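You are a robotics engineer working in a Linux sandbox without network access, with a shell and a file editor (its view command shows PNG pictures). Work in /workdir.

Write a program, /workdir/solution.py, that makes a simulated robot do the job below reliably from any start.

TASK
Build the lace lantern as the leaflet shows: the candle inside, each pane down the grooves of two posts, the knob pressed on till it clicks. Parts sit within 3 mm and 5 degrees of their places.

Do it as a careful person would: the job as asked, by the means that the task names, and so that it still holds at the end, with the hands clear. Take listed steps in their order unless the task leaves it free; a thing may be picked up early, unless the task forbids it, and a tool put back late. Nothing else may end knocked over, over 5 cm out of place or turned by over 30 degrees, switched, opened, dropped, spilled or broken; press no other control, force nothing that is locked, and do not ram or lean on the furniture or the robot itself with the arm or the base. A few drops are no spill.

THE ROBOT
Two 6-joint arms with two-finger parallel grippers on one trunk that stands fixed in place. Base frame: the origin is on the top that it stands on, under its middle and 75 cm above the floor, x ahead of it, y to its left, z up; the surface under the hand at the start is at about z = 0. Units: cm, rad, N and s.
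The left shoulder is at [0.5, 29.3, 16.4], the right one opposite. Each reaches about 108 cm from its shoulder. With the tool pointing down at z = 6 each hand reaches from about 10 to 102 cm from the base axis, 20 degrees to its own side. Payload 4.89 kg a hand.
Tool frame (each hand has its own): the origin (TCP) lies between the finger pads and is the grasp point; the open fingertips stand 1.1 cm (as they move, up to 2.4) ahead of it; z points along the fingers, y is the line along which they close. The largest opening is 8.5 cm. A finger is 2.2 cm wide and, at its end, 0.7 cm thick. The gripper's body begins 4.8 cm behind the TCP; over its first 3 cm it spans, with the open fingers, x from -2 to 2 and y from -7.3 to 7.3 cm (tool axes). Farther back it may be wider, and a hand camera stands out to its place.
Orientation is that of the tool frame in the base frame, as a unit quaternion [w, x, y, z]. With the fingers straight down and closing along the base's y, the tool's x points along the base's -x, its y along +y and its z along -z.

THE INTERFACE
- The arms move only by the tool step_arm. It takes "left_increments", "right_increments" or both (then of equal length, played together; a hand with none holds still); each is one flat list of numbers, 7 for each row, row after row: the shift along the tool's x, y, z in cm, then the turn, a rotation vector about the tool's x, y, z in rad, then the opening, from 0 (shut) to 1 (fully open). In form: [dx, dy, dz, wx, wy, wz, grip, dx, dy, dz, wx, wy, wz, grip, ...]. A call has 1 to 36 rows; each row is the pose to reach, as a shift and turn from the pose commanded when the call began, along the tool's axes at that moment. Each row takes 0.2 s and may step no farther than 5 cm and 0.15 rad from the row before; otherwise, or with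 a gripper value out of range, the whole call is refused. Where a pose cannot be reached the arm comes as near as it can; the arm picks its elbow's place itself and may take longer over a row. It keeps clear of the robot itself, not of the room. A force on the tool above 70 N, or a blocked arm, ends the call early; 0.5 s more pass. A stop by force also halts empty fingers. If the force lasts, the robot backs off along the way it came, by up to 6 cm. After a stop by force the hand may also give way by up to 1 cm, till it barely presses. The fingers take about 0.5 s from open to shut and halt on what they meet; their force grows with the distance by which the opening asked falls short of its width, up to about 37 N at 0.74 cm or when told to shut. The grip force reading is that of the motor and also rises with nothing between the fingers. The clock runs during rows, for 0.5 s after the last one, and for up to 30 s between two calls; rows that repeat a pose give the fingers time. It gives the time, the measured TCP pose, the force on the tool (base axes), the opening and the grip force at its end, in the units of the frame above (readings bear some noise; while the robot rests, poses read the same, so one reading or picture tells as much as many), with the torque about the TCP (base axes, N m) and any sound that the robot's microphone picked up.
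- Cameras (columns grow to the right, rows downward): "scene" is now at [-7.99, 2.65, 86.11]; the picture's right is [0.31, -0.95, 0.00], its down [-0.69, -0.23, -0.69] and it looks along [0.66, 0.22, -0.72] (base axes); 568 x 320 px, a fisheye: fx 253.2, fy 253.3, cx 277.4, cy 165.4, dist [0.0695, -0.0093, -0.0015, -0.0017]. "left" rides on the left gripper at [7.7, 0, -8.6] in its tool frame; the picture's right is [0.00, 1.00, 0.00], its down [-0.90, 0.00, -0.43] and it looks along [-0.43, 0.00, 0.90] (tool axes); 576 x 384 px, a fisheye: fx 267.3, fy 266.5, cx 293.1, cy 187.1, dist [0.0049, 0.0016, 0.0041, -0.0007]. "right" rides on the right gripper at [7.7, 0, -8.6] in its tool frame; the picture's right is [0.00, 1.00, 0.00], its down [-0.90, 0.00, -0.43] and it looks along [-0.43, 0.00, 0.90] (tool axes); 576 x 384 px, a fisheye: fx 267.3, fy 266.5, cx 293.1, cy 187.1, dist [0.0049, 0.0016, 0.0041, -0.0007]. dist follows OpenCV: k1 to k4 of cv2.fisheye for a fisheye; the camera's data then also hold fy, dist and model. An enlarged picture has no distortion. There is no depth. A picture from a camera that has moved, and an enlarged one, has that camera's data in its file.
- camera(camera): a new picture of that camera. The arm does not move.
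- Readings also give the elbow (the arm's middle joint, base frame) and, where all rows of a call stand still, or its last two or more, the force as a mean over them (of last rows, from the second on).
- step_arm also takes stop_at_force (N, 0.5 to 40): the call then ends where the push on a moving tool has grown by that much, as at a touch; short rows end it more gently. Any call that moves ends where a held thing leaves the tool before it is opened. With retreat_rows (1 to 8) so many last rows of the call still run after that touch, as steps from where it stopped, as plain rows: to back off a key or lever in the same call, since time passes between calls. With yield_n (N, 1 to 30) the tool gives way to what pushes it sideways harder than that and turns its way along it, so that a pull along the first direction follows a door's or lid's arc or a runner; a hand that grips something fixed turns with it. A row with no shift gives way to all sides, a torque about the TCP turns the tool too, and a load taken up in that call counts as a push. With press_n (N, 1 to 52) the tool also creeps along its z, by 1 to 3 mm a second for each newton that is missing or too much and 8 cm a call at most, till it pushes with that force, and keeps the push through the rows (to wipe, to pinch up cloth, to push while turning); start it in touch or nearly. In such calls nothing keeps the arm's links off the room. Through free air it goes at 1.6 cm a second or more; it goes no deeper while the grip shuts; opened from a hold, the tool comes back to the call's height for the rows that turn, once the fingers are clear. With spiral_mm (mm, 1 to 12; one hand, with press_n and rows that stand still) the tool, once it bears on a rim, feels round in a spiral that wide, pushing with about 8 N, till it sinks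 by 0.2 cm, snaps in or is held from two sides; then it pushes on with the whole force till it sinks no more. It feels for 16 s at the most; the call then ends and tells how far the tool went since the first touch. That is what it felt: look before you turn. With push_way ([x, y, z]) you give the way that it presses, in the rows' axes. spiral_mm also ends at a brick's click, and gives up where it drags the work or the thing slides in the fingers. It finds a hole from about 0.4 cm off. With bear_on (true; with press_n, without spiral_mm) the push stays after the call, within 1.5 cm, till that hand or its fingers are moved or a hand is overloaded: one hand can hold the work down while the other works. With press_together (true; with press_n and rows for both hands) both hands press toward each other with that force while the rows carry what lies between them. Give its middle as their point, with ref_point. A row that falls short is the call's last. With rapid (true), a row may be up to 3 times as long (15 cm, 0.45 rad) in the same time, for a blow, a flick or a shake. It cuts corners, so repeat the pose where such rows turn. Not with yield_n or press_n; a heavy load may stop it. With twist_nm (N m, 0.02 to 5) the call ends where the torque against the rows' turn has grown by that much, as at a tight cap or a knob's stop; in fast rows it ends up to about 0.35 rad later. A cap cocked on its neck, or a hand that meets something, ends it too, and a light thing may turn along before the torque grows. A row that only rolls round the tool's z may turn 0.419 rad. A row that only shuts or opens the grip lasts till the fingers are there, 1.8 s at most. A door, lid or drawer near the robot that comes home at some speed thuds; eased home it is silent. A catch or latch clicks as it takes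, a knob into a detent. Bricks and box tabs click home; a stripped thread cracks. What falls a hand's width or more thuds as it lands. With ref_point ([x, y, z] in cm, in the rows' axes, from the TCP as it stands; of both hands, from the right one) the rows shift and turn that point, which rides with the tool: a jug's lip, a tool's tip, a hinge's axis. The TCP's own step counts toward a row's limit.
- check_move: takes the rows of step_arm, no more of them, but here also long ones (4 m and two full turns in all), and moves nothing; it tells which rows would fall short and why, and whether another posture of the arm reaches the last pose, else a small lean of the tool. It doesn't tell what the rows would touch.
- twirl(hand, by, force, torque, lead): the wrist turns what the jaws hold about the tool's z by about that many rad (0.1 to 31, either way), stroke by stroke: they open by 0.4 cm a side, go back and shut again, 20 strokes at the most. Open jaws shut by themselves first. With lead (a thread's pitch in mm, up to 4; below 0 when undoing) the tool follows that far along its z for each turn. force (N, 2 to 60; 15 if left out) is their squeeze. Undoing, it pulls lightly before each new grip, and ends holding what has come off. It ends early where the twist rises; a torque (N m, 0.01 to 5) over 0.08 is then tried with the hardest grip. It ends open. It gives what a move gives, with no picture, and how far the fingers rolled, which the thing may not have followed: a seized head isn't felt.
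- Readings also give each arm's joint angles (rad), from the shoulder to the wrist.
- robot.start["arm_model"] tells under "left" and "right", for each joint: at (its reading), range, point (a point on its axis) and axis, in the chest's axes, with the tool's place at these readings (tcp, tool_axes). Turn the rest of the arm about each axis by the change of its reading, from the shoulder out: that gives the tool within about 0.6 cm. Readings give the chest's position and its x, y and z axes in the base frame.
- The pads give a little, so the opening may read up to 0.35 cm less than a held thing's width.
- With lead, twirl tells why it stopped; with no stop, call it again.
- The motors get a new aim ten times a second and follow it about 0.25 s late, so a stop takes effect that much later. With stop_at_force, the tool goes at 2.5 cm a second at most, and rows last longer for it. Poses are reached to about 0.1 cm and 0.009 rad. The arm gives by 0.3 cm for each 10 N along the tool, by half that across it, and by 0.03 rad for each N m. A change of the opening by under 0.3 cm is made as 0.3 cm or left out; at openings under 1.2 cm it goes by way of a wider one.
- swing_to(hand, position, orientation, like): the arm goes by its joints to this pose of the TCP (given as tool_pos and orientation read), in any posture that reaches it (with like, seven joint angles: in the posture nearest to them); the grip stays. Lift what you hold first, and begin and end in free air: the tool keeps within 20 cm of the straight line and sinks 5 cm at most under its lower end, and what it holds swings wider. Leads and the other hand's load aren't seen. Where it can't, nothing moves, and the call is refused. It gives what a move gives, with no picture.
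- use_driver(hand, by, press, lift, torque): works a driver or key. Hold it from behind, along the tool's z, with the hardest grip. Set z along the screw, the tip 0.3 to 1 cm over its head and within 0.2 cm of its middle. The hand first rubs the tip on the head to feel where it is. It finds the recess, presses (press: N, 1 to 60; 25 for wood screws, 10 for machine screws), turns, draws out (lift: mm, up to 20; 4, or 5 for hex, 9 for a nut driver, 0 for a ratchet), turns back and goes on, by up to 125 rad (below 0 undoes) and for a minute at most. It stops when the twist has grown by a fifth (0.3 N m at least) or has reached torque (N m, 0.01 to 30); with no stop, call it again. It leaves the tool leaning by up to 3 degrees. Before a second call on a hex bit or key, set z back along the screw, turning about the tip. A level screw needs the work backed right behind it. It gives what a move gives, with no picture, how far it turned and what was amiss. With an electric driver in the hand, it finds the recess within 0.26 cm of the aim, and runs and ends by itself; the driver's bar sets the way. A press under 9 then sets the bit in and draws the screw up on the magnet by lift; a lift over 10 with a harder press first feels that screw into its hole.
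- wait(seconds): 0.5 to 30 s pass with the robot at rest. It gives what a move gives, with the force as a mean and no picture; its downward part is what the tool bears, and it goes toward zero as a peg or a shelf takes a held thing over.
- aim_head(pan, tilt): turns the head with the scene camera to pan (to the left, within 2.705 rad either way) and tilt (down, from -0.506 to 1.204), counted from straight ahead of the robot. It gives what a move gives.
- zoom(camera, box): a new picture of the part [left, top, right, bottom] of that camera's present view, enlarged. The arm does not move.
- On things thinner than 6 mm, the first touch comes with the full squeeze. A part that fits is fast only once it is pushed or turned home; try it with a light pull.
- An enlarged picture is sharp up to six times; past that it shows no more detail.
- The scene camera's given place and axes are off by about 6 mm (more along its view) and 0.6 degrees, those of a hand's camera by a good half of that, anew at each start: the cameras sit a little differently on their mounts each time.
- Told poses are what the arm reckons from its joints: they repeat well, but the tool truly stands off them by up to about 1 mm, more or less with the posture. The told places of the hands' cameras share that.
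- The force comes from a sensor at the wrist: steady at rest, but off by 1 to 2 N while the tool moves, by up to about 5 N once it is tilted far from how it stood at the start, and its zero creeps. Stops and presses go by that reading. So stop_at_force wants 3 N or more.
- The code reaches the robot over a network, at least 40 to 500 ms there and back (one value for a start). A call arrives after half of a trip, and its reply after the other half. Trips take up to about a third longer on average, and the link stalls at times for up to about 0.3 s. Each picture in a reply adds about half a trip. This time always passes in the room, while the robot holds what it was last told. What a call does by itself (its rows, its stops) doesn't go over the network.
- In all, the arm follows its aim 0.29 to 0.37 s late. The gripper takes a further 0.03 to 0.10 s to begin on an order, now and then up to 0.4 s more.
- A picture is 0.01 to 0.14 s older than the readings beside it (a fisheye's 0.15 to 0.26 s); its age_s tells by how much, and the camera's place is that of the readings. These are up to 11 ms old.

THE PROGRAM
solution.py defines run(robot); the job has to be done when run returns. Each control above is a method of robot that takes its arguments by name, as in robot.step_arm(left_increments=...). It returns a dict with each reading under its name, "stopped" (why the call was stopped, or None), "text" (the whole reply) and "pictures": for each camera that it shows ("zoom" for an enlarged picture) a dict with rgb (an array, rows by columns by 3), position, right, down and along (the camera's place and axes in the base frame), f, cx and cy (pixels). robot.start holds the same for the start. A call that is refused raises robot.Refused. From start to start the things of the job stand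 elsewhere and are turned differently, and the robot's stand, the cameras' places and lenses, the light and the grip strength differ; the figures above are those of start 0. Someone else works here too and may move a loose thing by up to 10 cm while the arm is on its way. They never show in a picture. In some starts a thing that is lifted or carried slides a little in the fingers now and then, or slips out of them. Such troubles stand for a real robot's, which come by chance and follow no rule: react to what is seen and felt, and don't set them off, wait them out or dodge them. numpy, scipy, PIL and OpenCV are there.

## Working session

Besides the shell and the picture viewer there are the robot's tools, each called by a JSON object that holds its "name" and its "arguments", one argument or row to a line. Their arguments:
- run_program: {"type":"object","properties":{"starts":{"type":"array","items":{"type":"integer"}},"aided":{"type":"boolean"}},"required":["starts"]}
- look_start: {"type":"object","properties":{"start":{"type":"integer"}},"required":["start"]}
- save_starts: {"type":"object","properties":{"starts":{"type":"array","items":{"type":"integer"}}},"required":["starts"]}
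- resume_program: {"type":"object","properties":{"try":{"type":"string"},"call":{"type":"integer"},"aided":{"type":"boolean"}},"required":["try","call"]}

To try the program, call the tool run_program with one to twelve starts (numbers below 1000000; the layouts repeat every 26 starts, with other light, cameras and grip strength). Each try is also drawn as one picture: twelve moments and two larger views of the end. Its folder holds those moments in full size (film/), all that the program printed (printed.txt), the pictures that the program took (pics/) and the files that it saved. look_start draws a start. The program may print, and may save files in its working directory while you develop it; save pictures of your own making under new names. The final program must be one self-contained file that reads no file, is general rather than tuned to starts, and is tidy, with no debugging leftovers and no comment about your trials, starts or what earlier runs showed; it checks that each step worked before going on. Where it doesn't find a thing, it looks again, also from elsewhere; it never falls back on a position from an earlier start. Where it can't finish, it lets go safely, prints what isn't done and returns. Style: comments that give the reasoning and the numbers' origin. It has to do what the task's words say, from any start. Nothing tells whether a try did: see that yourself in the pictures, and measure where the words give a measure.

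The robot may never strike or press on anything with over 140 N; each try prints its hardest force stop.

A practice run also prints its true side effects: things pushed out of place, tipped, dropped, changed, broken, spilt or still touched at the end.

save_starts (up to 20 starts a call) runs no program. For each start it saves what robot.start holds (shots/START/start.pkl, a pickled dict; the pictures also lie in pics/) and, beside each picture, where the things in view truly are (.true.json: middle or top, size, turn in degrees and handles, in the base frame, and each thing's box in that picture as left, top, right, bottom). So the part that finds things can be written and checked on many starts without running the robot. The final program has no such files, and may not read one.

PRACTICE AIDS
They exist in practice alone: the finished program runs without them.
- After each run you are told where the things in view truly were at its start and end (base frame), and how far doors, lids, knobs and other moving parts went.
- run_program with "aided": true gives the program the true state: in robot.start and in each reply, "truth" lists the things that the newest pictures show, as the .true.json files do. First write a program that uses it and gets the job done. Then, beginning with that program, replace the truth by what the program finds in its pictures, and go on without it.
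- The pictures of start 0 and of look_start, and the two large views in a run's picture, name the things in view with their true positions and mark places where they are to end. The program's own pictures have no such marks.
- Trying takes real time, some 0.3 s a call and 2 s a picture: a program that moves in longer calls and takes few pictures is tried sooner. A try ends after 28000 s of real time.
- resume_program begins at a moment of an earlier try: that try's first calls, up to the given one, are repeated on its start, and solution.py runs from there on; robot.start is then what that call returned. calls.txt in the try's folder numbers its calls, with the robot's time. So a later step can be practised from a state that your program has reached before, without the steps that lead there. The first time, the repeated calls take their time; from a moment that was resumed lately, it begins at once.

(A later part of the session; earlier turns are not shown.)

```bash
cd /workdir/dev; cat p5_find.py p6_arm.py
```

```text
# --------------------------------------------------------------------------
# Finding things in pictures
# --------------------------------------------------------------------------

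def screens_of(pieces):
    return [solid for piece in pieces for solid in piece.solids()]


def move_together(pieces, motion):
    for piece in pieces:
        piece.T = motion @ piece.T


def ladder(reach, step):
    count = int(np.ceil(reach / step - 0.3))
    return np.arange(-count, count + 1) * step


def comb(pieces, view, frame, reach, step, around):
    """The motion, from a grid along and about the axes of `frame`, that lays the pieces on the most edges."""
    points = np.vstack([piece.points() for piece in pieces])
    blur = max(0.55 * step * view.pixels_per_cm(points.mean(0)), 0.5)
    soft = cv2.GaussianBlur(view.smooth, (0, 0), blur)
    gx, gy = (cv2.Sobel(soft, cv2.CV_32F, *order) * (np.hypot(blur, 0.8) / 8) for order in ((1, 0), (0, 1)))
    # Edge direction as a doubled angle; a step of 15 grey levels gets half of the full vote.
    field = np.dstack([np.sum(gx * gx - gy * gy, 2), np.sum(2 * gx * gy, 2)])
    field /= np.sum(gx * gx + gy * gy, 2, keepdims=True) + 100

    local = carry(inverse(frame), points)
    levers = [np.linalg.norm(np.delete(local, axis, 1), axis=1).max() for axis in range(3)]
    shifts = np.array(list(itertools.product(*(ladder(r, step) for r in reach[:3]))))
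    best = -np.inf, np.zeros(6)
    for turn in itertools.product(*(ladder(r, 1.4 * step / lever) for r, lever in zip(reach[3:], levers))):
        motion = frame @ pose(turn=turn) @ inverse(frame)
        screens = [solid.moved(motion) for solid in screens_of(pieces)]
        world, along = [], []
        for piece in pieces:
            own = [solid for other, solid in zip([p for p in pieces for _ in p.kind.shape.solids], screens)
                   if other is not piece]
            shown, _, ways, _ = outline(view, piece.kind.shape, motion @ piece.T, around + own)
            world.append(carry(motion @ piece.T, shown))
            along.append(ways)
        thin = 1 + sum(map(len, world)) // 200
        world, along = np.vstack(world)[::thin], np.vstack(along)[::thin]
        wanted = np.c_[along[:, 1] ** 2 - along[:, 0] ** 2, -2 * along[:, 0] * along[:, 1]]
        votes = sample(field, view.project(world + (shifts @ frame[:3, :3].T)[:, None]))
        votes = np.sum(votes * wanted, axis=(1, 2)) / (len(world) + 10)
        if votes.max() > best[0]:
            best = votes.max(), np.r_[shifts[votes.argmax()], turn]
    return best[1]


def matches_of(pieces, view, reach, around):
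    return [Match(view, piece.kind.shape, piece.T, reach, around + screens_of(p for p in pieces if p is not piece))
            for piece in pieces]


def locate(pieces, view, frame, reach, others=(), slack=None):
    """Moves the pieces, as one body, to where the picture shows them; returns how well they fit there.

    They may be off by `reach` (three shifts and three turns in the axes of `frame`). The fine fit
    also frees what `slack` gives a width."""
    around, reach = screens_of(others), np.asarray(reach, float)
    slack = reach if slack is None else np.maximum(reach, slack)
    first = [piece.T for piece in pieces]

    def place(x):
        for piece, T in zip(pieces, first):
            piece.T = frame @ pose(x[:3], x[3:]) @ inverse(frame) @ T
        return [piece.T for piece in pieces]

    scale = view.pixels_per_cm(np.mean([piece.points().mean(0) for piece in pieces], 0))
    step = np.clip(reach[:3].max() / 7, max(0.1, 1.2 / scale), 1.0)
    x = comb(pieces, view, frame, reach, step, around)
    coarse, fine = max(0.7 * step * scale, 1.0), np.hypot(0.7, 0.02 * scale)
    for spread in np.geomspace(coarse, fine, 2 + int(np.log2(coarse / fine + 0.5))):
        place(x)
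        x, _ = settle(matches_of(pieces, view, 2 * spread + 1.5, around), place, x, slack, spread, 4)
    return agreement(pieces, view, around)


def agreement(pieces, view, around):
    """From 0 to 1: the share of the pieces' edges that the picture shows, less if little is in view."""
    spread = np.hypot(1.5, 0.05 * view.pixels_per_cm(pieces[0].points().mean(0)))
    matches = matches_of(pieces, view, 2 * spread, around)
    weights = np.concatenate([m.misfit(piece.T, spread)[1] for m, piece in zip(matches, pieces)])
    in_view = max(2.5 * np.mean([m.share for m in matches]), len(weights) / 120)
    return weights.sum() / (len(weights) + 3) * min(1, in_view)


def follow_up(pieces, view, frame, play, reach, others, slack=None):
    """Like locate, for pieces that most likely lie within `play` of where they were. Few edges in view
    can fit in more than one way, so a pose farther off only counts if it fits clearly better."""
    stayed = locate(pieces, view, frame, np.zeros(6), others, play)
    poses = [piece.T for piece in pieces]
    moved = locate(pieces, view, frame, reach, others, slack)
    if moved > stayed + 0.06:
        return moved
    for piece, T in zip(pieces, poses):
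        piece.T = T
    return stayed


def locate_standing(pieces, view, reach, others):
    """Like locate, for a group that stands on the table within `reach` cm of where it is thought to be."""
    turn = min(reach / 10, 0.2) if pieces[0].kind.period else 0
    fit = locate(pieces, view, pieces[0].T, (reach, reach, 0, 0, 0, turn), others, (0, 0, 0.1, 0, 0, 0))
    if pieces[0].kind is RACK and fit > 0.2:
        # Panes may lean by 3 degrees in their slots, each its own way, which misleads a fit of the whole.
        locate(pieces[:1], view, pieces[0].T, (0.4, 0.7, 0, 0, 0, 0.02), [*others, *pieces[1:]])
        for pane in pieces[1:]:
            locate_pane(pane, view, [*others, *(piece for piece in pieces if piece is not pane)])
        fit = agreement(pieces, view, screens_of(others))
    return fit


def locate_pane(pane, view, others):
    return locate([pane], view, shifted(pane.T, 10 * UP), (0.3, 0.4, 0, 0.06, 0, 0), others, (0, 0, 0.1, 0, 0, 0.03))


def coloured(pieces, view, others):
    """The share of the pieces' skin in view that has their colour, less that share of the halo round them."""
    kind = pieces[0].kind
    mask, screens = view.colour(kind.colour).astype(np.float32), screens_of(others)
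    skin = np.vstack([carry(piece.T, piece.kind.skin) for piece in pieces if piece.kind.colour == kind.colour])
    shares = []
    for points in (skin, carry(pieces[0].T, kind.halo)):
        points = points[view.shows(points, screens)]
        shares.append(sample(mask, view.project(points)).sum() / (len(points) + 1))
    return shares[0] - shares[1]


def stock(kind, T):
    """A new piece, followed by the parts that stand in it if it is a holder."""
    pieces = [Piece(kind, T)]
    for place in kind.holds[1]:
        pieces.append(Piece(kind.holds[0], T @ place))
        pieces[-1].holder = pieces[0]
    return pieces


CELL = 0.5
TABLE = np.stack(np.meshgrid(np.arange(-24, 100, CELL), np.arange(-90, 104, CELL), [0.0], indexing="ij"), -1)[:, :, 0]


def uncovered(view, pieces):
    """The pixels whose line of sight reaches the table past the robot and the known pieces."""
    pixels = np.stack(np.meshgrid(*(np.arange(1, size, 3.0) for size in view.size)), -1)
    free = view.shows(view.on_plane(pixels.reshape(-1, 2), 0), screens_of(pieces), 0.4).reshape(pixels.shape[:2])
    free = cv2.resize(free.astype(np.float32), tuple(map(int, view.size)), interpolation=cv2.INTER_NEAREST)
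    return np.pad(free[1:-1, 1:-1], 1)


def hunches(pieces, view, free, area):
    """Poses on the table, best first, at which the first of a group of pieces would explain the colours:
    its own colour on its skin (up to 1 point) and bare wood round it (up to 0.6)."""
    kind, origin = pieces[0].kind, inverse(pieces[0].T)
    skin = np.vstack([carry(origin @ piece.T, piece.kind.skin) for piece in pieces if piece.kind.colour == kind.colour])
    terms = []
    for points, colour, weight in ((skin, kind.colour, 1.0), (kind.halo, "wood", 0.6)):
        mask = view.colour(colour).astype(np.float32)
        # Posts and panes are only a few pixels wide, and their fringes take on a mixed colour.
        votes = (2 * (cv2.dilate(mask, np.ones((3, 3))) if kind.holds[0] and colour != "wood" else mask) - 1) * free
        heights = points[:, 2].round(1)
        layers = {z: sample(votes, view.project(TABLE + z * UP)) * np.float32(weight / len(points)) for z in set(heights)}
        terms += [(point / CELL, layers[z]) for point, z in zip(points, heights)]
    radius = np.hypot(skin[:, 0], skin[:, 1]).max()
    period = kind.period if len(pieces) == 1 + len(kind.holds[1]) else 2 * np.pi
    best, best_yaw = np.full(area.shape, -1, np.float32), np.zeros(area.shape)
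    for yaw in np.arange(0, period, min(0.12, 1.6 / radius)) if period else [0.0]:
        turn = level(0, 0, 0, yaw)[:2, :3]
        score = sum(np.roll(layer, -np.rint(turn @ point).astype(int), (0, 1)) for point, layer in terms)
        best_yaw[score > best] = yaw
        best = np.maximum(best, score)
    best = cv2.GaussianBlur(best, (0, 0), 0.8) * area
    found = []
    while best.max() > 0.6 and len(found) < 3:
        cell = np.unravel_index(best.argmax(), best.shape)
        found.append(level(*TABLE[cell], best_yaw[cell]))
        best[np.linalg.norm(TABLE - TABLE[cell], axis=2) < max(4, radius)] = 0
    return found


def table_colour(view):
    """The table top's log ratios of red and of blue to green: it is the commonest brown before the robot."""
    points = TABLE[::4, ::4].reshape(-1, 3)
    points = points[np.linalg.norm(points - (30, 0, 0), axis=1) < 70]
    log = np.log(sample(view.smooth, view.project(points[view.shows(points)])) + 4)
    ratios = log[:, [0, 2]] - log[:, [1]]
    brown = np.all(np.abs(ratios - (0.32, -0.29)) < 0.14, axis=1)
    return np.median(ratios[brown], axis=0) if brown.sum() > 20 else np.array([0.3, -0.27])


def table_corner(wood):
    """The pose of the table's far right corner, where the walls meet: x points ahead along the right
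    wall. It is the corner that takes in the most cells seen as wood (above 0) and the fewest seen as
    something else; those count less, as things on the table aren't wood either."""
    points, votes = TABLE[::2, ::2].reshape(-1, 3), np.clip(wood[::2, ::2].ravel(), -0.15, 1)
    best = -np.inf, None
    for yaw in np.radians(np.arange(-40, 41)):
        local = points @ level(0, 0, 0, yaw)[:3, :3]
        total = np.histogram2d(local[:, 0], -local[:, 1], np.arange(-160, 161), weights=votes)[0].cumsum(0).cumsum(1)
        ahead, right = np.unravel_index(total.argmax(), total.shape)
        if total.max() > best[0]:
            best = total.max(), level(0, 0, 0, yaw) @ pose((ahead - 159, 159 - right, 0))
    return best[1]


# --------------------------------------------------------------------------
# The robot: arms and cameras
# --------------------------------------------------------------------------

class Trouble(Exception):
    """A step didn't go as planned; the robot looks again and has another go."""


class Stuck(Exception):
    """The job can't go on."""


# The camera mast between the arms: foot, bracket, leaning pole, and the stretch that elbows must give a wide berth.
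MAST = [rod(np.zeros(3), 6 * UP, 4.6), block((-10, -2.8, 6), (7.4, 2.8, 11.5)),
        rod(np.array([0.0, 0, 11]), np.array([-10.0, 0, 83]), 4.5),
        rod(np.array([-7.0, 0, 38]), np.array([-9.0, 0, 56]), 7.0)]


class Arm:
    def __init__(self, robot, name):
        self.robot, self.name = robot, name
        root = np.add(robot.start["chest position"], robot.start["arm_model"][name]["point"][0])
        self.linkage = Linkage(1 if name == "right" else -1, root)
        self.note(robot.start)
        self.aim = self.T                   # the pose last commanded, from which rows are counted
        self.opening = self.width           # the opening asked of the fingers
        self.load, self.hold = None, None   # the piece in the hand and its pose in the tool frame
        self.held_width = self.partner = self.camera = None

    def note(self, reply):
        w, x, y, z = reply[self.name + "_orientation"]
        self.T = pose(reply[self.name + "_tool_pos"], Rotation.from_quat([x, y, z, w]).as_rotvec())
        self.q = np.delete(reply[self.name + "_joint angles"], 2)
        self.width = reply[self.name + "_width"]
        self.force = np.array(reply[self.name + "_contact_force"])
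        self.reply = reply

    def rows(self, poses):
        grip = min(self.opening / FULL_OPENING, 1.0)
        steps = [inverse(self.aim) @ T for T in poses]
        return {self.name + "_increments": [float(v) for T in steps for v in (*T[:3, 3], *turn_of(T), grip)]}

    def play(self, poses, checked=False, **options):
        """Runs one row for each pose. Returns why the robot stopped short, if it did."""
        poses = list(poses)
        while poses:
            # A call takes 36 rows, and its turns have to stay under half a turn.
            turned = np.cumsum([0] + [np.linalg.norm(turn_of(inverse(a) @ b)) for a, b in zip(poses, poses[1:36])])
            count = int(np.sum(turned < 2.8))
            if checked and not self.can(poses[:count]):
                raise Trouble(f"the {self.name} arm can't take that way")
            self.note(self.robot.step_arm(**self.rows(poses[:count]), **options))
            self.reckon([self.aim, *poses[:count]])
            if self.load:
                self.load.T = self.T @ self.hold
            if self.reply["stopped"]:
                return self.reply["stopped"]
            poses = poses[count:]
        return None

    def reckon(self, poses):
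        """Keeps track of the commanded pose. The tool comes to rest within 1 mm of it, now on this side
        and now on that, so a single reading only nudges the estimate."""
        if self.reply["stopped"]:
            way = np.vstack([between(a, b, 12) for a, b in zip(poses, poses[1:])])
            poses = [way[np.linalg.norm(way[:, :3, 3] - self.T[:3, 3], axis=1).argmin()]]
        off = inverse(poses[-1]) @ self.T
        near = np.linalg.norm(off[:3, 3]) < 0.3 and np.linalg.norm(turn_of(off)) < 0.02
        self.aim = between(poses[-1], self.T, 6)[1] if near else self.T

    def follow(self, legs):
        """Travels along legs of joint rows, easing into and out of each."""
        pace, poses = 3.5 if self.load else 4.5, []
        for leg in legs:
            way = self.linkage.chain(leg)[0]
            # Rows needed: within the limits of 5 cm and 0.15 rad, and with no joint turning much faster.
            effort = np.cumsum([0] + [max(np.linalg.norm(b[:3, 3] - a[:3, 3]) / pace,
                                          np.linalg.norm(turn_of(inverse(a) @ b)) / 0.135, np.abs(turn).max() / 0.16)
                                      for a, b, turn in zip(way, way[1:], np.diff(leg, axis=0))])
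            if effort[-1] > 0.01:
                count = int(np.ceil(effort[-1])) + 2
                speed = np.minimum(np.minimum(np.arange(count, 0, -1), np.arange(count) + 1) / 3, 1)
                marks = np.cumsum(speed) / speed.sum() * effort[-1]
                poses += list(self.linkage.chain(np.column_stack([np.interp(marks, effort, j) for j in leg.T]))[0])
        if poses:
            self.expect(self.play(poses, checked=True), poses[-1])

    def can(self, poses):
        """Whether the controller, which also keeps the robot clear of itself, would follow these poses."""
        rows = self.rows(poses)
        turns = np.reshape(rows[self.name + "_increments"], (-1, 7))[:, 3:6]
        jumps = np.flatnonzero(np.linalg.norm(np.diff(turns, axis=0), axis=1) > 3)
        rows = self.rows(poses[:jumps[0] + 1]) if len(jumps) else rows
        return "fall short" not in self.robot.check_move(**rows)["text"]

    def expect(self, stopped, T):
        if stopped or np.linalg.norm(self.T[:3, 3] - T[:3, 3]) > 1.5:
            raise Trouble(f"the {self.name} arm stopped short ({stopped})")

    def line(self, T, pace):
        move = inverse(self.aim) @ T
        rows = max(np.linalg.norm(move[:3, 3]) / pace, np.linalg.norm(turn_of(move)) / 0.08)
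        return list(between(self.aim, T, 2 + int(rows))[1:])

    def go(self, T, pace=2.0):
        """A straight move, at `pace` cm a row, and a row at rest for the arm to settle."""
        self.expect(self.play(self.line(T, pace) + [T]), T)

    def feel(self, T, force, pace):
        """A straight move that ends at a touch. Returns whether it did."""
        stopped = self.play(self.line(T, pace), stop_at_force=force)
        if stopped and self.load and self.width < self.held_width / 2:
            raise Trouble(f"the {self.load.kind.name} left the fingers")
        return bool(stopped)

    def grip(self, opening):
        self.opening = opening
        self.play([self.aim])

    def screens(self):
        """The arm as it hides things from another camera."""
        middles, radii = self.linkage.spheres(self.q, hand_spheres(self.width))
        feet = [self.linkage.root * (1, 1, share) for share in (0, 0.3, 0.6, 1.1)]
        return Balls(np.vstack([middles[0], feet]), np.r_[radii + 0.5, np.full(4, 7.4)])

    def own_screens(self):
        """The arm as it hides things from its own camera: its inner links, and each finger's pad and links."""
        balls, tip, half = self.screens(), fingertip(self.width), self.width / 2
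        inner = np.r_[:sum(LINK_SPHERES[:3]), -4:0]
        screens = [Balls(balls.middles[inner], balls.radii[inner])]
        for T in (self.T, self.T @ pose(turn=(0, 0, np.pi))):
            screens += [Solid.box((-1.15, half + 0.03, tip - 3.9), (1.15, half + 1.1, tip + 0.05)).moved(T),
                        Solid.box((-2.0, half + 0.3, -9), (2.0, 7.5, tip - 3.6)).moved(T)]
        return screens


class Camera:
    """The head's camera, or that of `arm`."""

    def __init__(self, robot, name, arms, arm=None):
        self.robot, self.name, self.arms, self.arm = robot, name, arms, arm
        self.mount, self.calibrated = np.eye(4), False      # how it truly sits, from how it is told to
        self.table = None
        self.wide = self.dress(robot.start["pictures"][name])
        self.in_tool = inverse(arm.T) @ self.wide.told if arm else None
        self.table = self.wide.table = table_colour(self.wide)

    def dress(self, picture):
        view = View(picture, self.mount)
        view.table = self.table
        view.screens = [arm.screens() for arm in self.arms if arm is not self.arm]
        view.screens += self.arm.own_screens() if self.arm else []
        view.screens += [Balls(np.linspace((0, 0, 0), (-8, 0, 66), 16), np.full(16, 4.6)),
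                         Solid.box((-10, -2.8, 6), (7.4, 2.8, 11.5))]
        return view

    def picture(self):
        self.wide = self.dress(self.robot.camera(camera=self.name)["pictures"][self.name])
        return self.wide

    def lens(self, T):
        """The wide view's geometry with the tool at T."""
        self.wide.told = T @ self.in_tool
        self.wide.remount(self.mount)
        return self.wide

    def enlarge(self, points, margin):
        """An enlarged picture of these points, with `margin` cm around them."""
        wide = self.lens(self.arm.T) if self.arm else self.wide
        pixels = wide.project(points)
        edge = margin * wide.pixels_per_cm(points.mean(0)) + 6
        middle = np.clip((pixels.min(0) + pixels.max(0)) / 2, 48, wide.size - 48)
        # Under 96 px, a box is enlarged beyond the six times that add detail.
        half = np.clip((pixels.max(0) - pixels.min(0)) / 2 + edge, 48, 230)
        box = np.r_[np.maximum(middle - half, 0), np.minimum(middle + half, wide.size)]
        return self.dress(self.robot.zoom(camera=self.name, box=[int(v) for v in box])["pictures"]["zoom"])
```

```bash
cd /workdir/dev; cat p7_room.py p9_debug.py
```

```text
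# --------------------------------------------------------------------------
# The room: what stands where, how to find it, and how to get about
# --------------------------------------------------------------------------

def points_of(pieces):
    return np.vstack([piece.points() for piece in pieces])


class Room:
    def __init__(self, robot):
        self.robot = robot
        self.arms = [Arm(robot, "left"), Arm(robot, "right")]
        for arm, partner in zip(self.arms, self.arms[::-1]):
            arm.partner, arm.camera = partner, Camera(robot, arm.name, self.arms, arm)
        self.head = Camera(robot, "scene", self.arms)
        self.pieces = []
        # Large things come first: once found, they rule out false hunches for the small ones.
        self.missing = [stock(kind, np.eye(4)) for kind in (LEAFLET, BASE, FRAME, RACK, BOARD, ROOF, CANDLE, CUP, KNOB)]
        self.wood = np.zeros(TABLE.shape[:2], np.float32)
        self.seen = np.zeros(TABLE.shape[:2], bool)
        self.corner = None
        self.chance = np.random.default_rng(0)

    def all(self, kind):
        return [piece for piece in self.pieces if piece.kind is kind]

    def others(self, pieces):
        return [piece for piece in self.pieces if piece not in pieces]

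    def lantern(self):
        return self.all(BASE) + [piece for piece in self.pieces if piece.slot is not None]

    def group(self, piece):
        """What moves along if the piece is moved: its holder and the parts still in that."""
        if piece in self.lantern():
            return self.lantern()
        holder = piece.holder or piece
        return [holder] + [other for other in self.pieces if other.holder is holder]

    def area(self):
        """The table's cells that lie inside the walls and within the arms' reach."""
        local = carry(inverse(self.corner), TABLE)
        return (local[..., 0] < 0) & (local[..., 1] > 0) & (np.linalg.norm(TABLE - (20, 0, 0), axis=2) < 72)

    # ---- looking for things

    def survey(self):
        # This tilt takes in the table from the arms' feet to the top of the leaflet.
        self.robot.aim_head(pan=0.0, tilt=1.1)
        self.scan(self.head)
        self.search()

    def scan(self, camera):
        """Looks for all that is missing in one wide picture, and checks each hunch in an enlarged one."""
        view = camera.picture()
        pixels = view.project(TABLE)
        free = uncovered(view, self.pieces)
        self.wood += sample((2 * view.colour("wood") - 1).astype(np.float32) * free, pixels) * (TABLE[..., 0] > 0)
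        self.corner = table_corner(self.wood)
        for group in list(self.missing):
            for T in hunches(group, view, free, self.area()):
                move_together(group, T @ inverse(group[0].T))
                close = camera.enlarge(points_of(group), 2.5)
                fit = locate_standing(group, close, 4 if group[0].kind is LEAFLET else 2, self.pieces)
                if self.convincing(group, close, fit):
                    self.lay_flat(group)
                    self.pieces += group
                    self.missing.remove(group)
                    free = uncovered(view, self.pieces)
                    break
        # A cell counts as seen when a thing on it, some 4 cm across, would have shown.
        self.seen |= cv2.erode(sample(uncovered(view, self.all(LEAFLET)), pixels), np.ones((9, 9))) > 0.5

    def convincing(self, group, view, fit):
        return fit > 0.45 and coloured(group, view, self.others(group)) > 0.5 or fit > 0.55 and group[0] in self.pieces

    def search(self):
        """Looks from new places with the hands' cameras until nothing is missing."""
        for look in range(14):
            if not self.missing:
                return
            if look in (5, 10):
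                self.seen[:] = False        # a glint may have disguised it: look at everything from other sides
            for arm, legs in self.vantages():
                try:
                    arm.follow(legs)
                except Trouble:
                    continue
                self.scan(arm.camera)
                break
            if self.missing and look % 2:
                self.scan(self.head)
        if self.missing:
            raise Stuck("can't find the " + " or the ".join(group[0].kind.name for group in self.missing))

    def vantages(self):
        """Arms and their ways to postures that show much of the table not yet seen, best first."""
        cells = TABLE[::6, ::6][(self.area() & ~self.seen)[::6, ::6]]
        middle = np.mean([piece.T[:3, 3] for piece in self.pieces] or [(30, 0, 0)], 0)
        worth = np.exp(-np.linalg.norm(cells - middle, axis=1) / 20)
        # The shoulders sweep low enough to hit posts and panes, so they hardly turn till those are found.
        turn = 1.3 if self.all(BOARD) and self.all(RACK) else 0.02
        options = []
        for arm in self.arms:
            clearance, home = self.clearance(arm), arm.q
            allowed = np.minimum(clearance.spare(home), 0)
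            for _ in range(150):
                lean, dip, swivel = self.chance.uniform((-0.7, -0.5, 1.1), (0.6, 0.5, 2.0))
                elbow = self.chance.uniform(1.1, 1.9) - lean
                q = np.array([home[0] + self.chance.uniform(-turn, turn), lean, elbow, lean + elbow - dip, swivel,
                              self.chance.uniform(-2.8, 2.8)])
                (T,), _ = arm.linkage.chain(q)
                # Above the leaflet's height the hand is also clear of what isn't known yet.
                if T[2, 3] < 31 or not arm.linkage.sound(q) or np.any(clearance.spare(q) < allowed - 0.1):
                    continue
                lens = arm.camera.lens(T)
                balls, radii = arm.linkage.spheres(q, hand_spheres(arm.width)[2:])
                apart = np.r_[:sum(LINK_SPHERES[:4]), sum(LINK_SPHERES):len(radii)]
                lens.screens = [Balls(balls[0, apart], radii[apart] + 1), arm.partner.screens()]
                shown = lens.shows(cells, screens_of(self.all(LEAFLET))) & (unit(lens.eye - cells)[:, 2] > 0.6)
                options.append((worth[shown].sum() / (1 + 0.08 * np.abs(q - home).sum()), arm, clearance, q))
        for _, arm, clearance, q in sorted(options, key=lambda option: -option[0])[:25]:
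            legs = clearance.route(arm.q, q, 10)
            if legs:
                yield arm, legs

    def refind(self, group, arm):
        """Finds pieces that aren't where they were thought to be, beginning with the camera at hand."""
        self.pieces = self.others(group)
        self.missing.append(group)
        self.seen[:] = False
        self.scan(arm.camera)
        if self.missing:
            self.scan(self.head)
        self.search()

    # ---- getting about

    def obstacles(self, arm, without=(), partner=True):
        walls = [block((0, -50, -5), (50, 250, 150), self.corner), block((-250, -50, -5), (50, 0, 150), self.corner)]
        blocks = [block((-100, -150, -10), (150, 150, 0)), *walls, *MAST, arm.partner.linkage.foot]
        blocks += [b for piece in self.pieces if piece not in without and piece is not arm.load for b in piece.blocks()]
        return blocks + (arm.partner.linkage.blocks(arm.partner.q) if partner else [])

    def clearance(self, arm, extra=()):
        """For travel as things stand."""
        load = carry(arm.hold, arm.load.kind.points) if arm.load else np.zeros((0, 3))
        widths = [arm.width] if arm.load else [arm.width, arm.opening]
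        return Clearance(arm.linkage, self.obstacles(arm) + list(extra), widths, TRAVEL_MARGIN, load)

    def travel(self, arm, T):
        goal = arm.linkage.joints(T)
        if goal is None:
            raise Trouble(f"the {arm.name} arm doesn't reach")
        legs = self.clearance(arm).route(arm.q, goal[0])
        if legs is None:
            # Perhaps it is the other arm that bars the way.
            alone = self.clearance(arm)
            alone.boxes = Boxes(self.obstacles(arm, partner=False))
            legs = alone.route(arm.q, goal[0])
            if legs is None:
                raise Trouble(f"the {arm.name} arm has no clear way")
            self.make_way(arm.partner, np.vstack(legs))
        arm.follow(legs)

    def make_way(self, arm, path, extra=()):
        """Moves an idle arm off the joint rows `path` that its partner is to take, and off the boxes `extra`."""
        middles, radii = arm.partner.linkage.spheres(path[::1 + len(path) // 150], hand_spheres(FULL_OPENING))

        def gap(q):
            return (Boxes(arm.linkage.blocks(q)).distances(middles).min(axis=(0, 2)) - radii).min()

        parked = self.clearance(arm, extra)
        if gap(arm.q) > 4 and not (extra and parked.spare(arm.q)[..., -1 - len(extra):-1].min() < 0):
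            return
        options = []
        for heading, lean, bend in itertools.product(np.arange(-1.6, 2.85, 0.2), (-0.75, -0.45, -0.1, 0.25), (1.2, 1.5, 1.8)):
            for roll in (arm.q[5], 0.0):
                q = np.array([heading, lean, bend - lean, bend, np.pi / 2, roll])
                if arm.linkage.chain(q)[0][0, 2, 3] > 29 and arm.linkage.sound(q) and parked.spare(q).min() > 0:
                    options.append((4 * max(9 - gap(q), 0) + np.abs(q - arm.q) @ (3, 2, 2, 0, 0, 0.5), gap(q), q))
                    break
        for _, room, q in sorted(options, key=lambda option: option[0])[:30]:
            legs = self.clearance(arm).route(arm.q, q, 20) if room > 2 else None
            if legs:
                return arm.follow(legs)
        raise Trouble(f"the {arm.name} arm can't make way")

    def calibrate(self, arm, pieces):
        """Finds how a hand's camera truly sits (it is told within 5 mm) from pictures of still pieces.

        Turning the hand shows the camera's sideways error, and raising it shows its tilt."""
        camera, middle, top = arm.camera, pieces[0].T[:3, 3], points_of(pieces)[:, 2].max()
        clearance = Clearance(arm.linkage, self.obstacles(arm, partner=False), [arm.width], TRAVEL_MARGIN)

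        def stations(height):
            poses = [fingers_down((*middle[:2], height), yaw) for yaw in np.arange(0, 2 * np.pi, np.pi / 8)]
            rated = [(clearance.rating(T), T) for T in poses]
            return sorted([(q[0], T) for (cost, q), T in rated if cost < 5], key=lambda station: station[0][5])

        low = next((found for height in (17, 21, 25, 29) for found in [stations(max(height, top + 9))] if len(found) > 4), [])
        if not low:
            raise Trouble(f"the {arm.name} arm can't look round the {pieces[0].kind.name}")
        # Three turns of the hand that span at most two thirds of a circle, from the nearer end.
        spare = max(len(low) - 11, 0) // 2
        chosen = [low[index] for index in (spare, len(low) // 2, -1 - spare)]
        chosen = chosen if arm.q[5] < chosen[1][0][5] else chosen[::-1]
        chosen += sorted(stations(chosen[0][1][2, 3] + 13), key=lambda station: abs(station[0][5] - chosen[2][0][5]))[:1]
        self.make_way(arm.partner, np.array([q for q, _ in chosen]))

        views, matches, owners = [], [], []
        for _, T in chosen:
            self.travel(arm, T)
            view = camera.enlarge(points_of(pieces), 2.5)
            reach = (2.5, 2.5, 0, 0, 0, 0.08 if pieces[0].kind.period else 0)
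            fit = locate(pieces, view, pieces[0].T, reach, self.others(pieces), (0, 0, 0.6, 0.01, 0.01, 0))
            if not self.convincing(pieces, view, fit):
                self.refind(pieces, arm)
                raise Trouble(f"the {pieces[0].kind.name} has been moved")
            views.append(view)
            matches += matches_of(pieces, view, 3, screens_of(self.others(pieces)))
            owners += pieces
            self.lay_flat(pieces)
        frame, first = pieces[0].T, [piece.T for piece in pieces]

        def place(x):
            for view in views:
                view.remount(pose(x[:3], x[3:6]))
            for piece, T in zip(pieces, first):
                piece.T = frame @ pose(x[6:9], x[9:]) @ inverse(frame) @ T
            return [piece.T for piece in owners]

        x = np.zeros(12)
        for spread in (40, 12, 4, 1.5, 0.7):
            x, _ = settle(matches, place, x, [0.3] * 3 + [0.006] * 3 + [1, 1, 0.01, 0.002, 0.002, reach[5]], spread, 4)
        self.lay_flat(pieces)
        if min(match.misfit(piece.T, 2.0)[1].mean() for match, piece in zip(matches, owners) if piece is pieces[0]) < 0.35:
            raise Trouble(f"the {pieces[0].kind.name} moved between two pictures")
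        camera.mount, camera.calibrated = pose(x[:3], x[3:6]), True

    @staticmethod
    def lay_flat(pieces):
        """Sets a group back onto the table top, which a fit in one picture lets it leave a little."""
        T = pieces[0].T
        move_together(pieces, level(*T[:2, 3], 0, yaw_of(T)) @ inverse(T))


# ---- DEBUG
import time as _time, traceback as _tb, pickle as _pk
np.set_printoptions(precision=2, suppress=True, linewidth=170)
_S = {"n": 0, "clock": 0, "t0": _time.time(), "calls": 0, "pics": 0}
def _fmt(T): return f"[{T[0,3]:.2f} {T[1,3]:.2f} {T[2,3]:.2f} yaw {np.degrees(yaw_of(T)):.1f} tilt {np.degrees(min(tilt_of(T),np.pi-tilt_of(T))):.1f}]"
_print = print
def _log(*a):
    with open("log.txt", "a") as f: _print(f"{_S['clock']:6.1f} c{_S['calls']}", *a, file=f)
def print(*a):
    _log(*a)
    if not str(a[0]).startswith(" "): _print(*a)
_locate = locate
def locate(pieces, view, frame, reach, others=(), slack=None):
    before = pieces[0].T
    fit = _locate(pieces, view, frame, reach, others, slack)
    d = inverse(frame) @ pieces[0].T @ inverse(before) @ frame
    if reach[0] > 0.11 or reach[0] == 0:
        _S["n"] += 1
        col = coloured(pieces, view, [p for p in others if p not in pieces])
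        _log(f"  loc#{_S['n']} p{_S['pics']} {pieces[0].kind.name}x{len(pieces)} fit {fit:.2f} col {col:.2f} d {d[:3,3]} {1000*turn_of(d).round(3)} -> {_fmt(pieces[0].T)}")
        im = view.rgb[:, :, ::-1].copy()
        for m, p in zip(matches_of(pieces, view, 3, screens_of(others)), pieces):
            for u, w in zip(m.pixels, m.misfit(p.T, 1.5)[1]):
                cv2.circle(im, (int(u[0] * 8), int(u[1] * 8)), 10, (0, 255, 0) if w > 0.3 else (0, 0, 255), -1, cv2.LINE_AA, 3)
        cv2.imwrite(f"L{_S['n']:03d}.jpg", im)
    else:
        _log(f"  face {np.degrees(yaw_of(pieces[0].T)):.0f} {fit:.2f}")
    return fit
def _wrap(cls, name, show):
    inner = getattr(cls, name)
    def outer(self, *a, **k):
        _log(name, show(self, *a, **k))
        return inner(self, *a, **k)
    setattr(cls, name, outer)
_wrap(Job, "fetch", lambda s, p, r: f"{p.step.kind.name} {p.arm.name} {_fmt(p.piece.T @ p.grasp)}")
_wrap(Job, "build_in", lambda s, p: f"{p.step.kind.name} {p.arm.name} slot {p.slot} width {p.arm.width} {_fmt(p.seat @ p.grasp)}")
_wrap(Job, "set_down", lambda s, p: f"{p.step.kind.name} {_fmt(p.seat)}")
_wrap(Room, "scan", lambda s, c: f"{c.name} missing {[g[0].kind.name for g in s.missing]}")
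_wrap(Room, "calibrate", lambda s, a, p: a.name)
_cal = Room.calibrate
def _c(self, arm, pieces):
    _cal(self, arm, pieces); _log("mount", arm.camera.mount[:3, 3], 1000 * turn_of(arm.camera.mount), _fmt(pieces[0].T))
Room.calibrate = _c
_go = Arm.go
def _g(self, T, pace=2.0):
    _go(self, T, pace); off = inverse(self.T) @ T
    if self.load: _log(f"  go left {off[:3,3]} {1000 * turn_of(off)} w {self.width} f {self.force}")
Arm.go = _g
class _Spy:
    def __init__(self, robot): self._r = robot; self.start = robot.start; self.Refused = robot.Refused
    def __getattr__(self, name):
        f = getattr(self._r, name)
        def g(**k):
            r = f(**k); _S["calls"] += 1; _S["clock"] = r.get("clock", _S["clock"]); _S["pics"] += len(r.get("pictures") or {})
            if r.get("stopped") and "as much as was asked" not in r["stopped"]: _log("  STOP", r["stopped"])
            if name == "check_move" and "fall short" in r["text"]: _log("  CHECK", r["text"][:300])
            extra = {a: b for a, b in r.items() if a == "heard" or "out of reach" in a}
            if extra: _log("  EXTRA", extra)
            return r
        return g
class _P(_pk.Pickler):
    def persistent_id(self, o):
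        if isinstance(o, _Spy): return ("robot",)
        if isinstance(o, Kind): return ("kind", o.name)
        if isinstance(o, Step): return ("step", o.kind.name)
        if isinstance(o, type) and globals().get(o.__name__) is o and o.__module__ == Job.__module__: return ("cls", o.__name__)
        if isinstance(o, np.ndarray) and o.ndim == 3 and o.shape[2] == 3 and o.size > 1e5: return ("img",)
class _U(_pk.Unpickler):
    def persistent_load(self, p):
        if p[0] == "kind": return next(k for k in globals().values() if isinstance(k, Kind) and k.name == p[1])
        if p[0] == "step": return next(k for k in STEPS if k.kind.name == p[1])
        return self.robot if p[0] == "robot" else None if p[0] == "img" else globals()[p[1]]
_place = Job.place
def _pl(self, step):
    with open(f"state_{_S['calls']}.pkl", "wb") as f: _P(f).dump(self)
    _log(f"STATE {step.kind.name}")
    return _place(self, step)
Job.place = _pl
_run = run
def run(robot):
    try:
        if robot.start["clock"] > 0:
            name, call = open("/workdir/dev/resume.txt").read().split()
            u = _U(open(f"/workdir/runs/{name}/state_{call}.pkl", "rb")); u.robot = _Spy(robot); _S["calls"] = int(call)
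            job = u.load()
            Job.run = lambda self: job.build()
            Job.__init__ = lambda self, robot: self.__dict__.update(job.__dict__)
        _run(_Spy(robot))
    except Exception: print(_tb.format_exc())
    print("END real", round(_time.time() - _S["t0"]), "cpu", round(_time.process_time()), "pics", _S["pics"])
```

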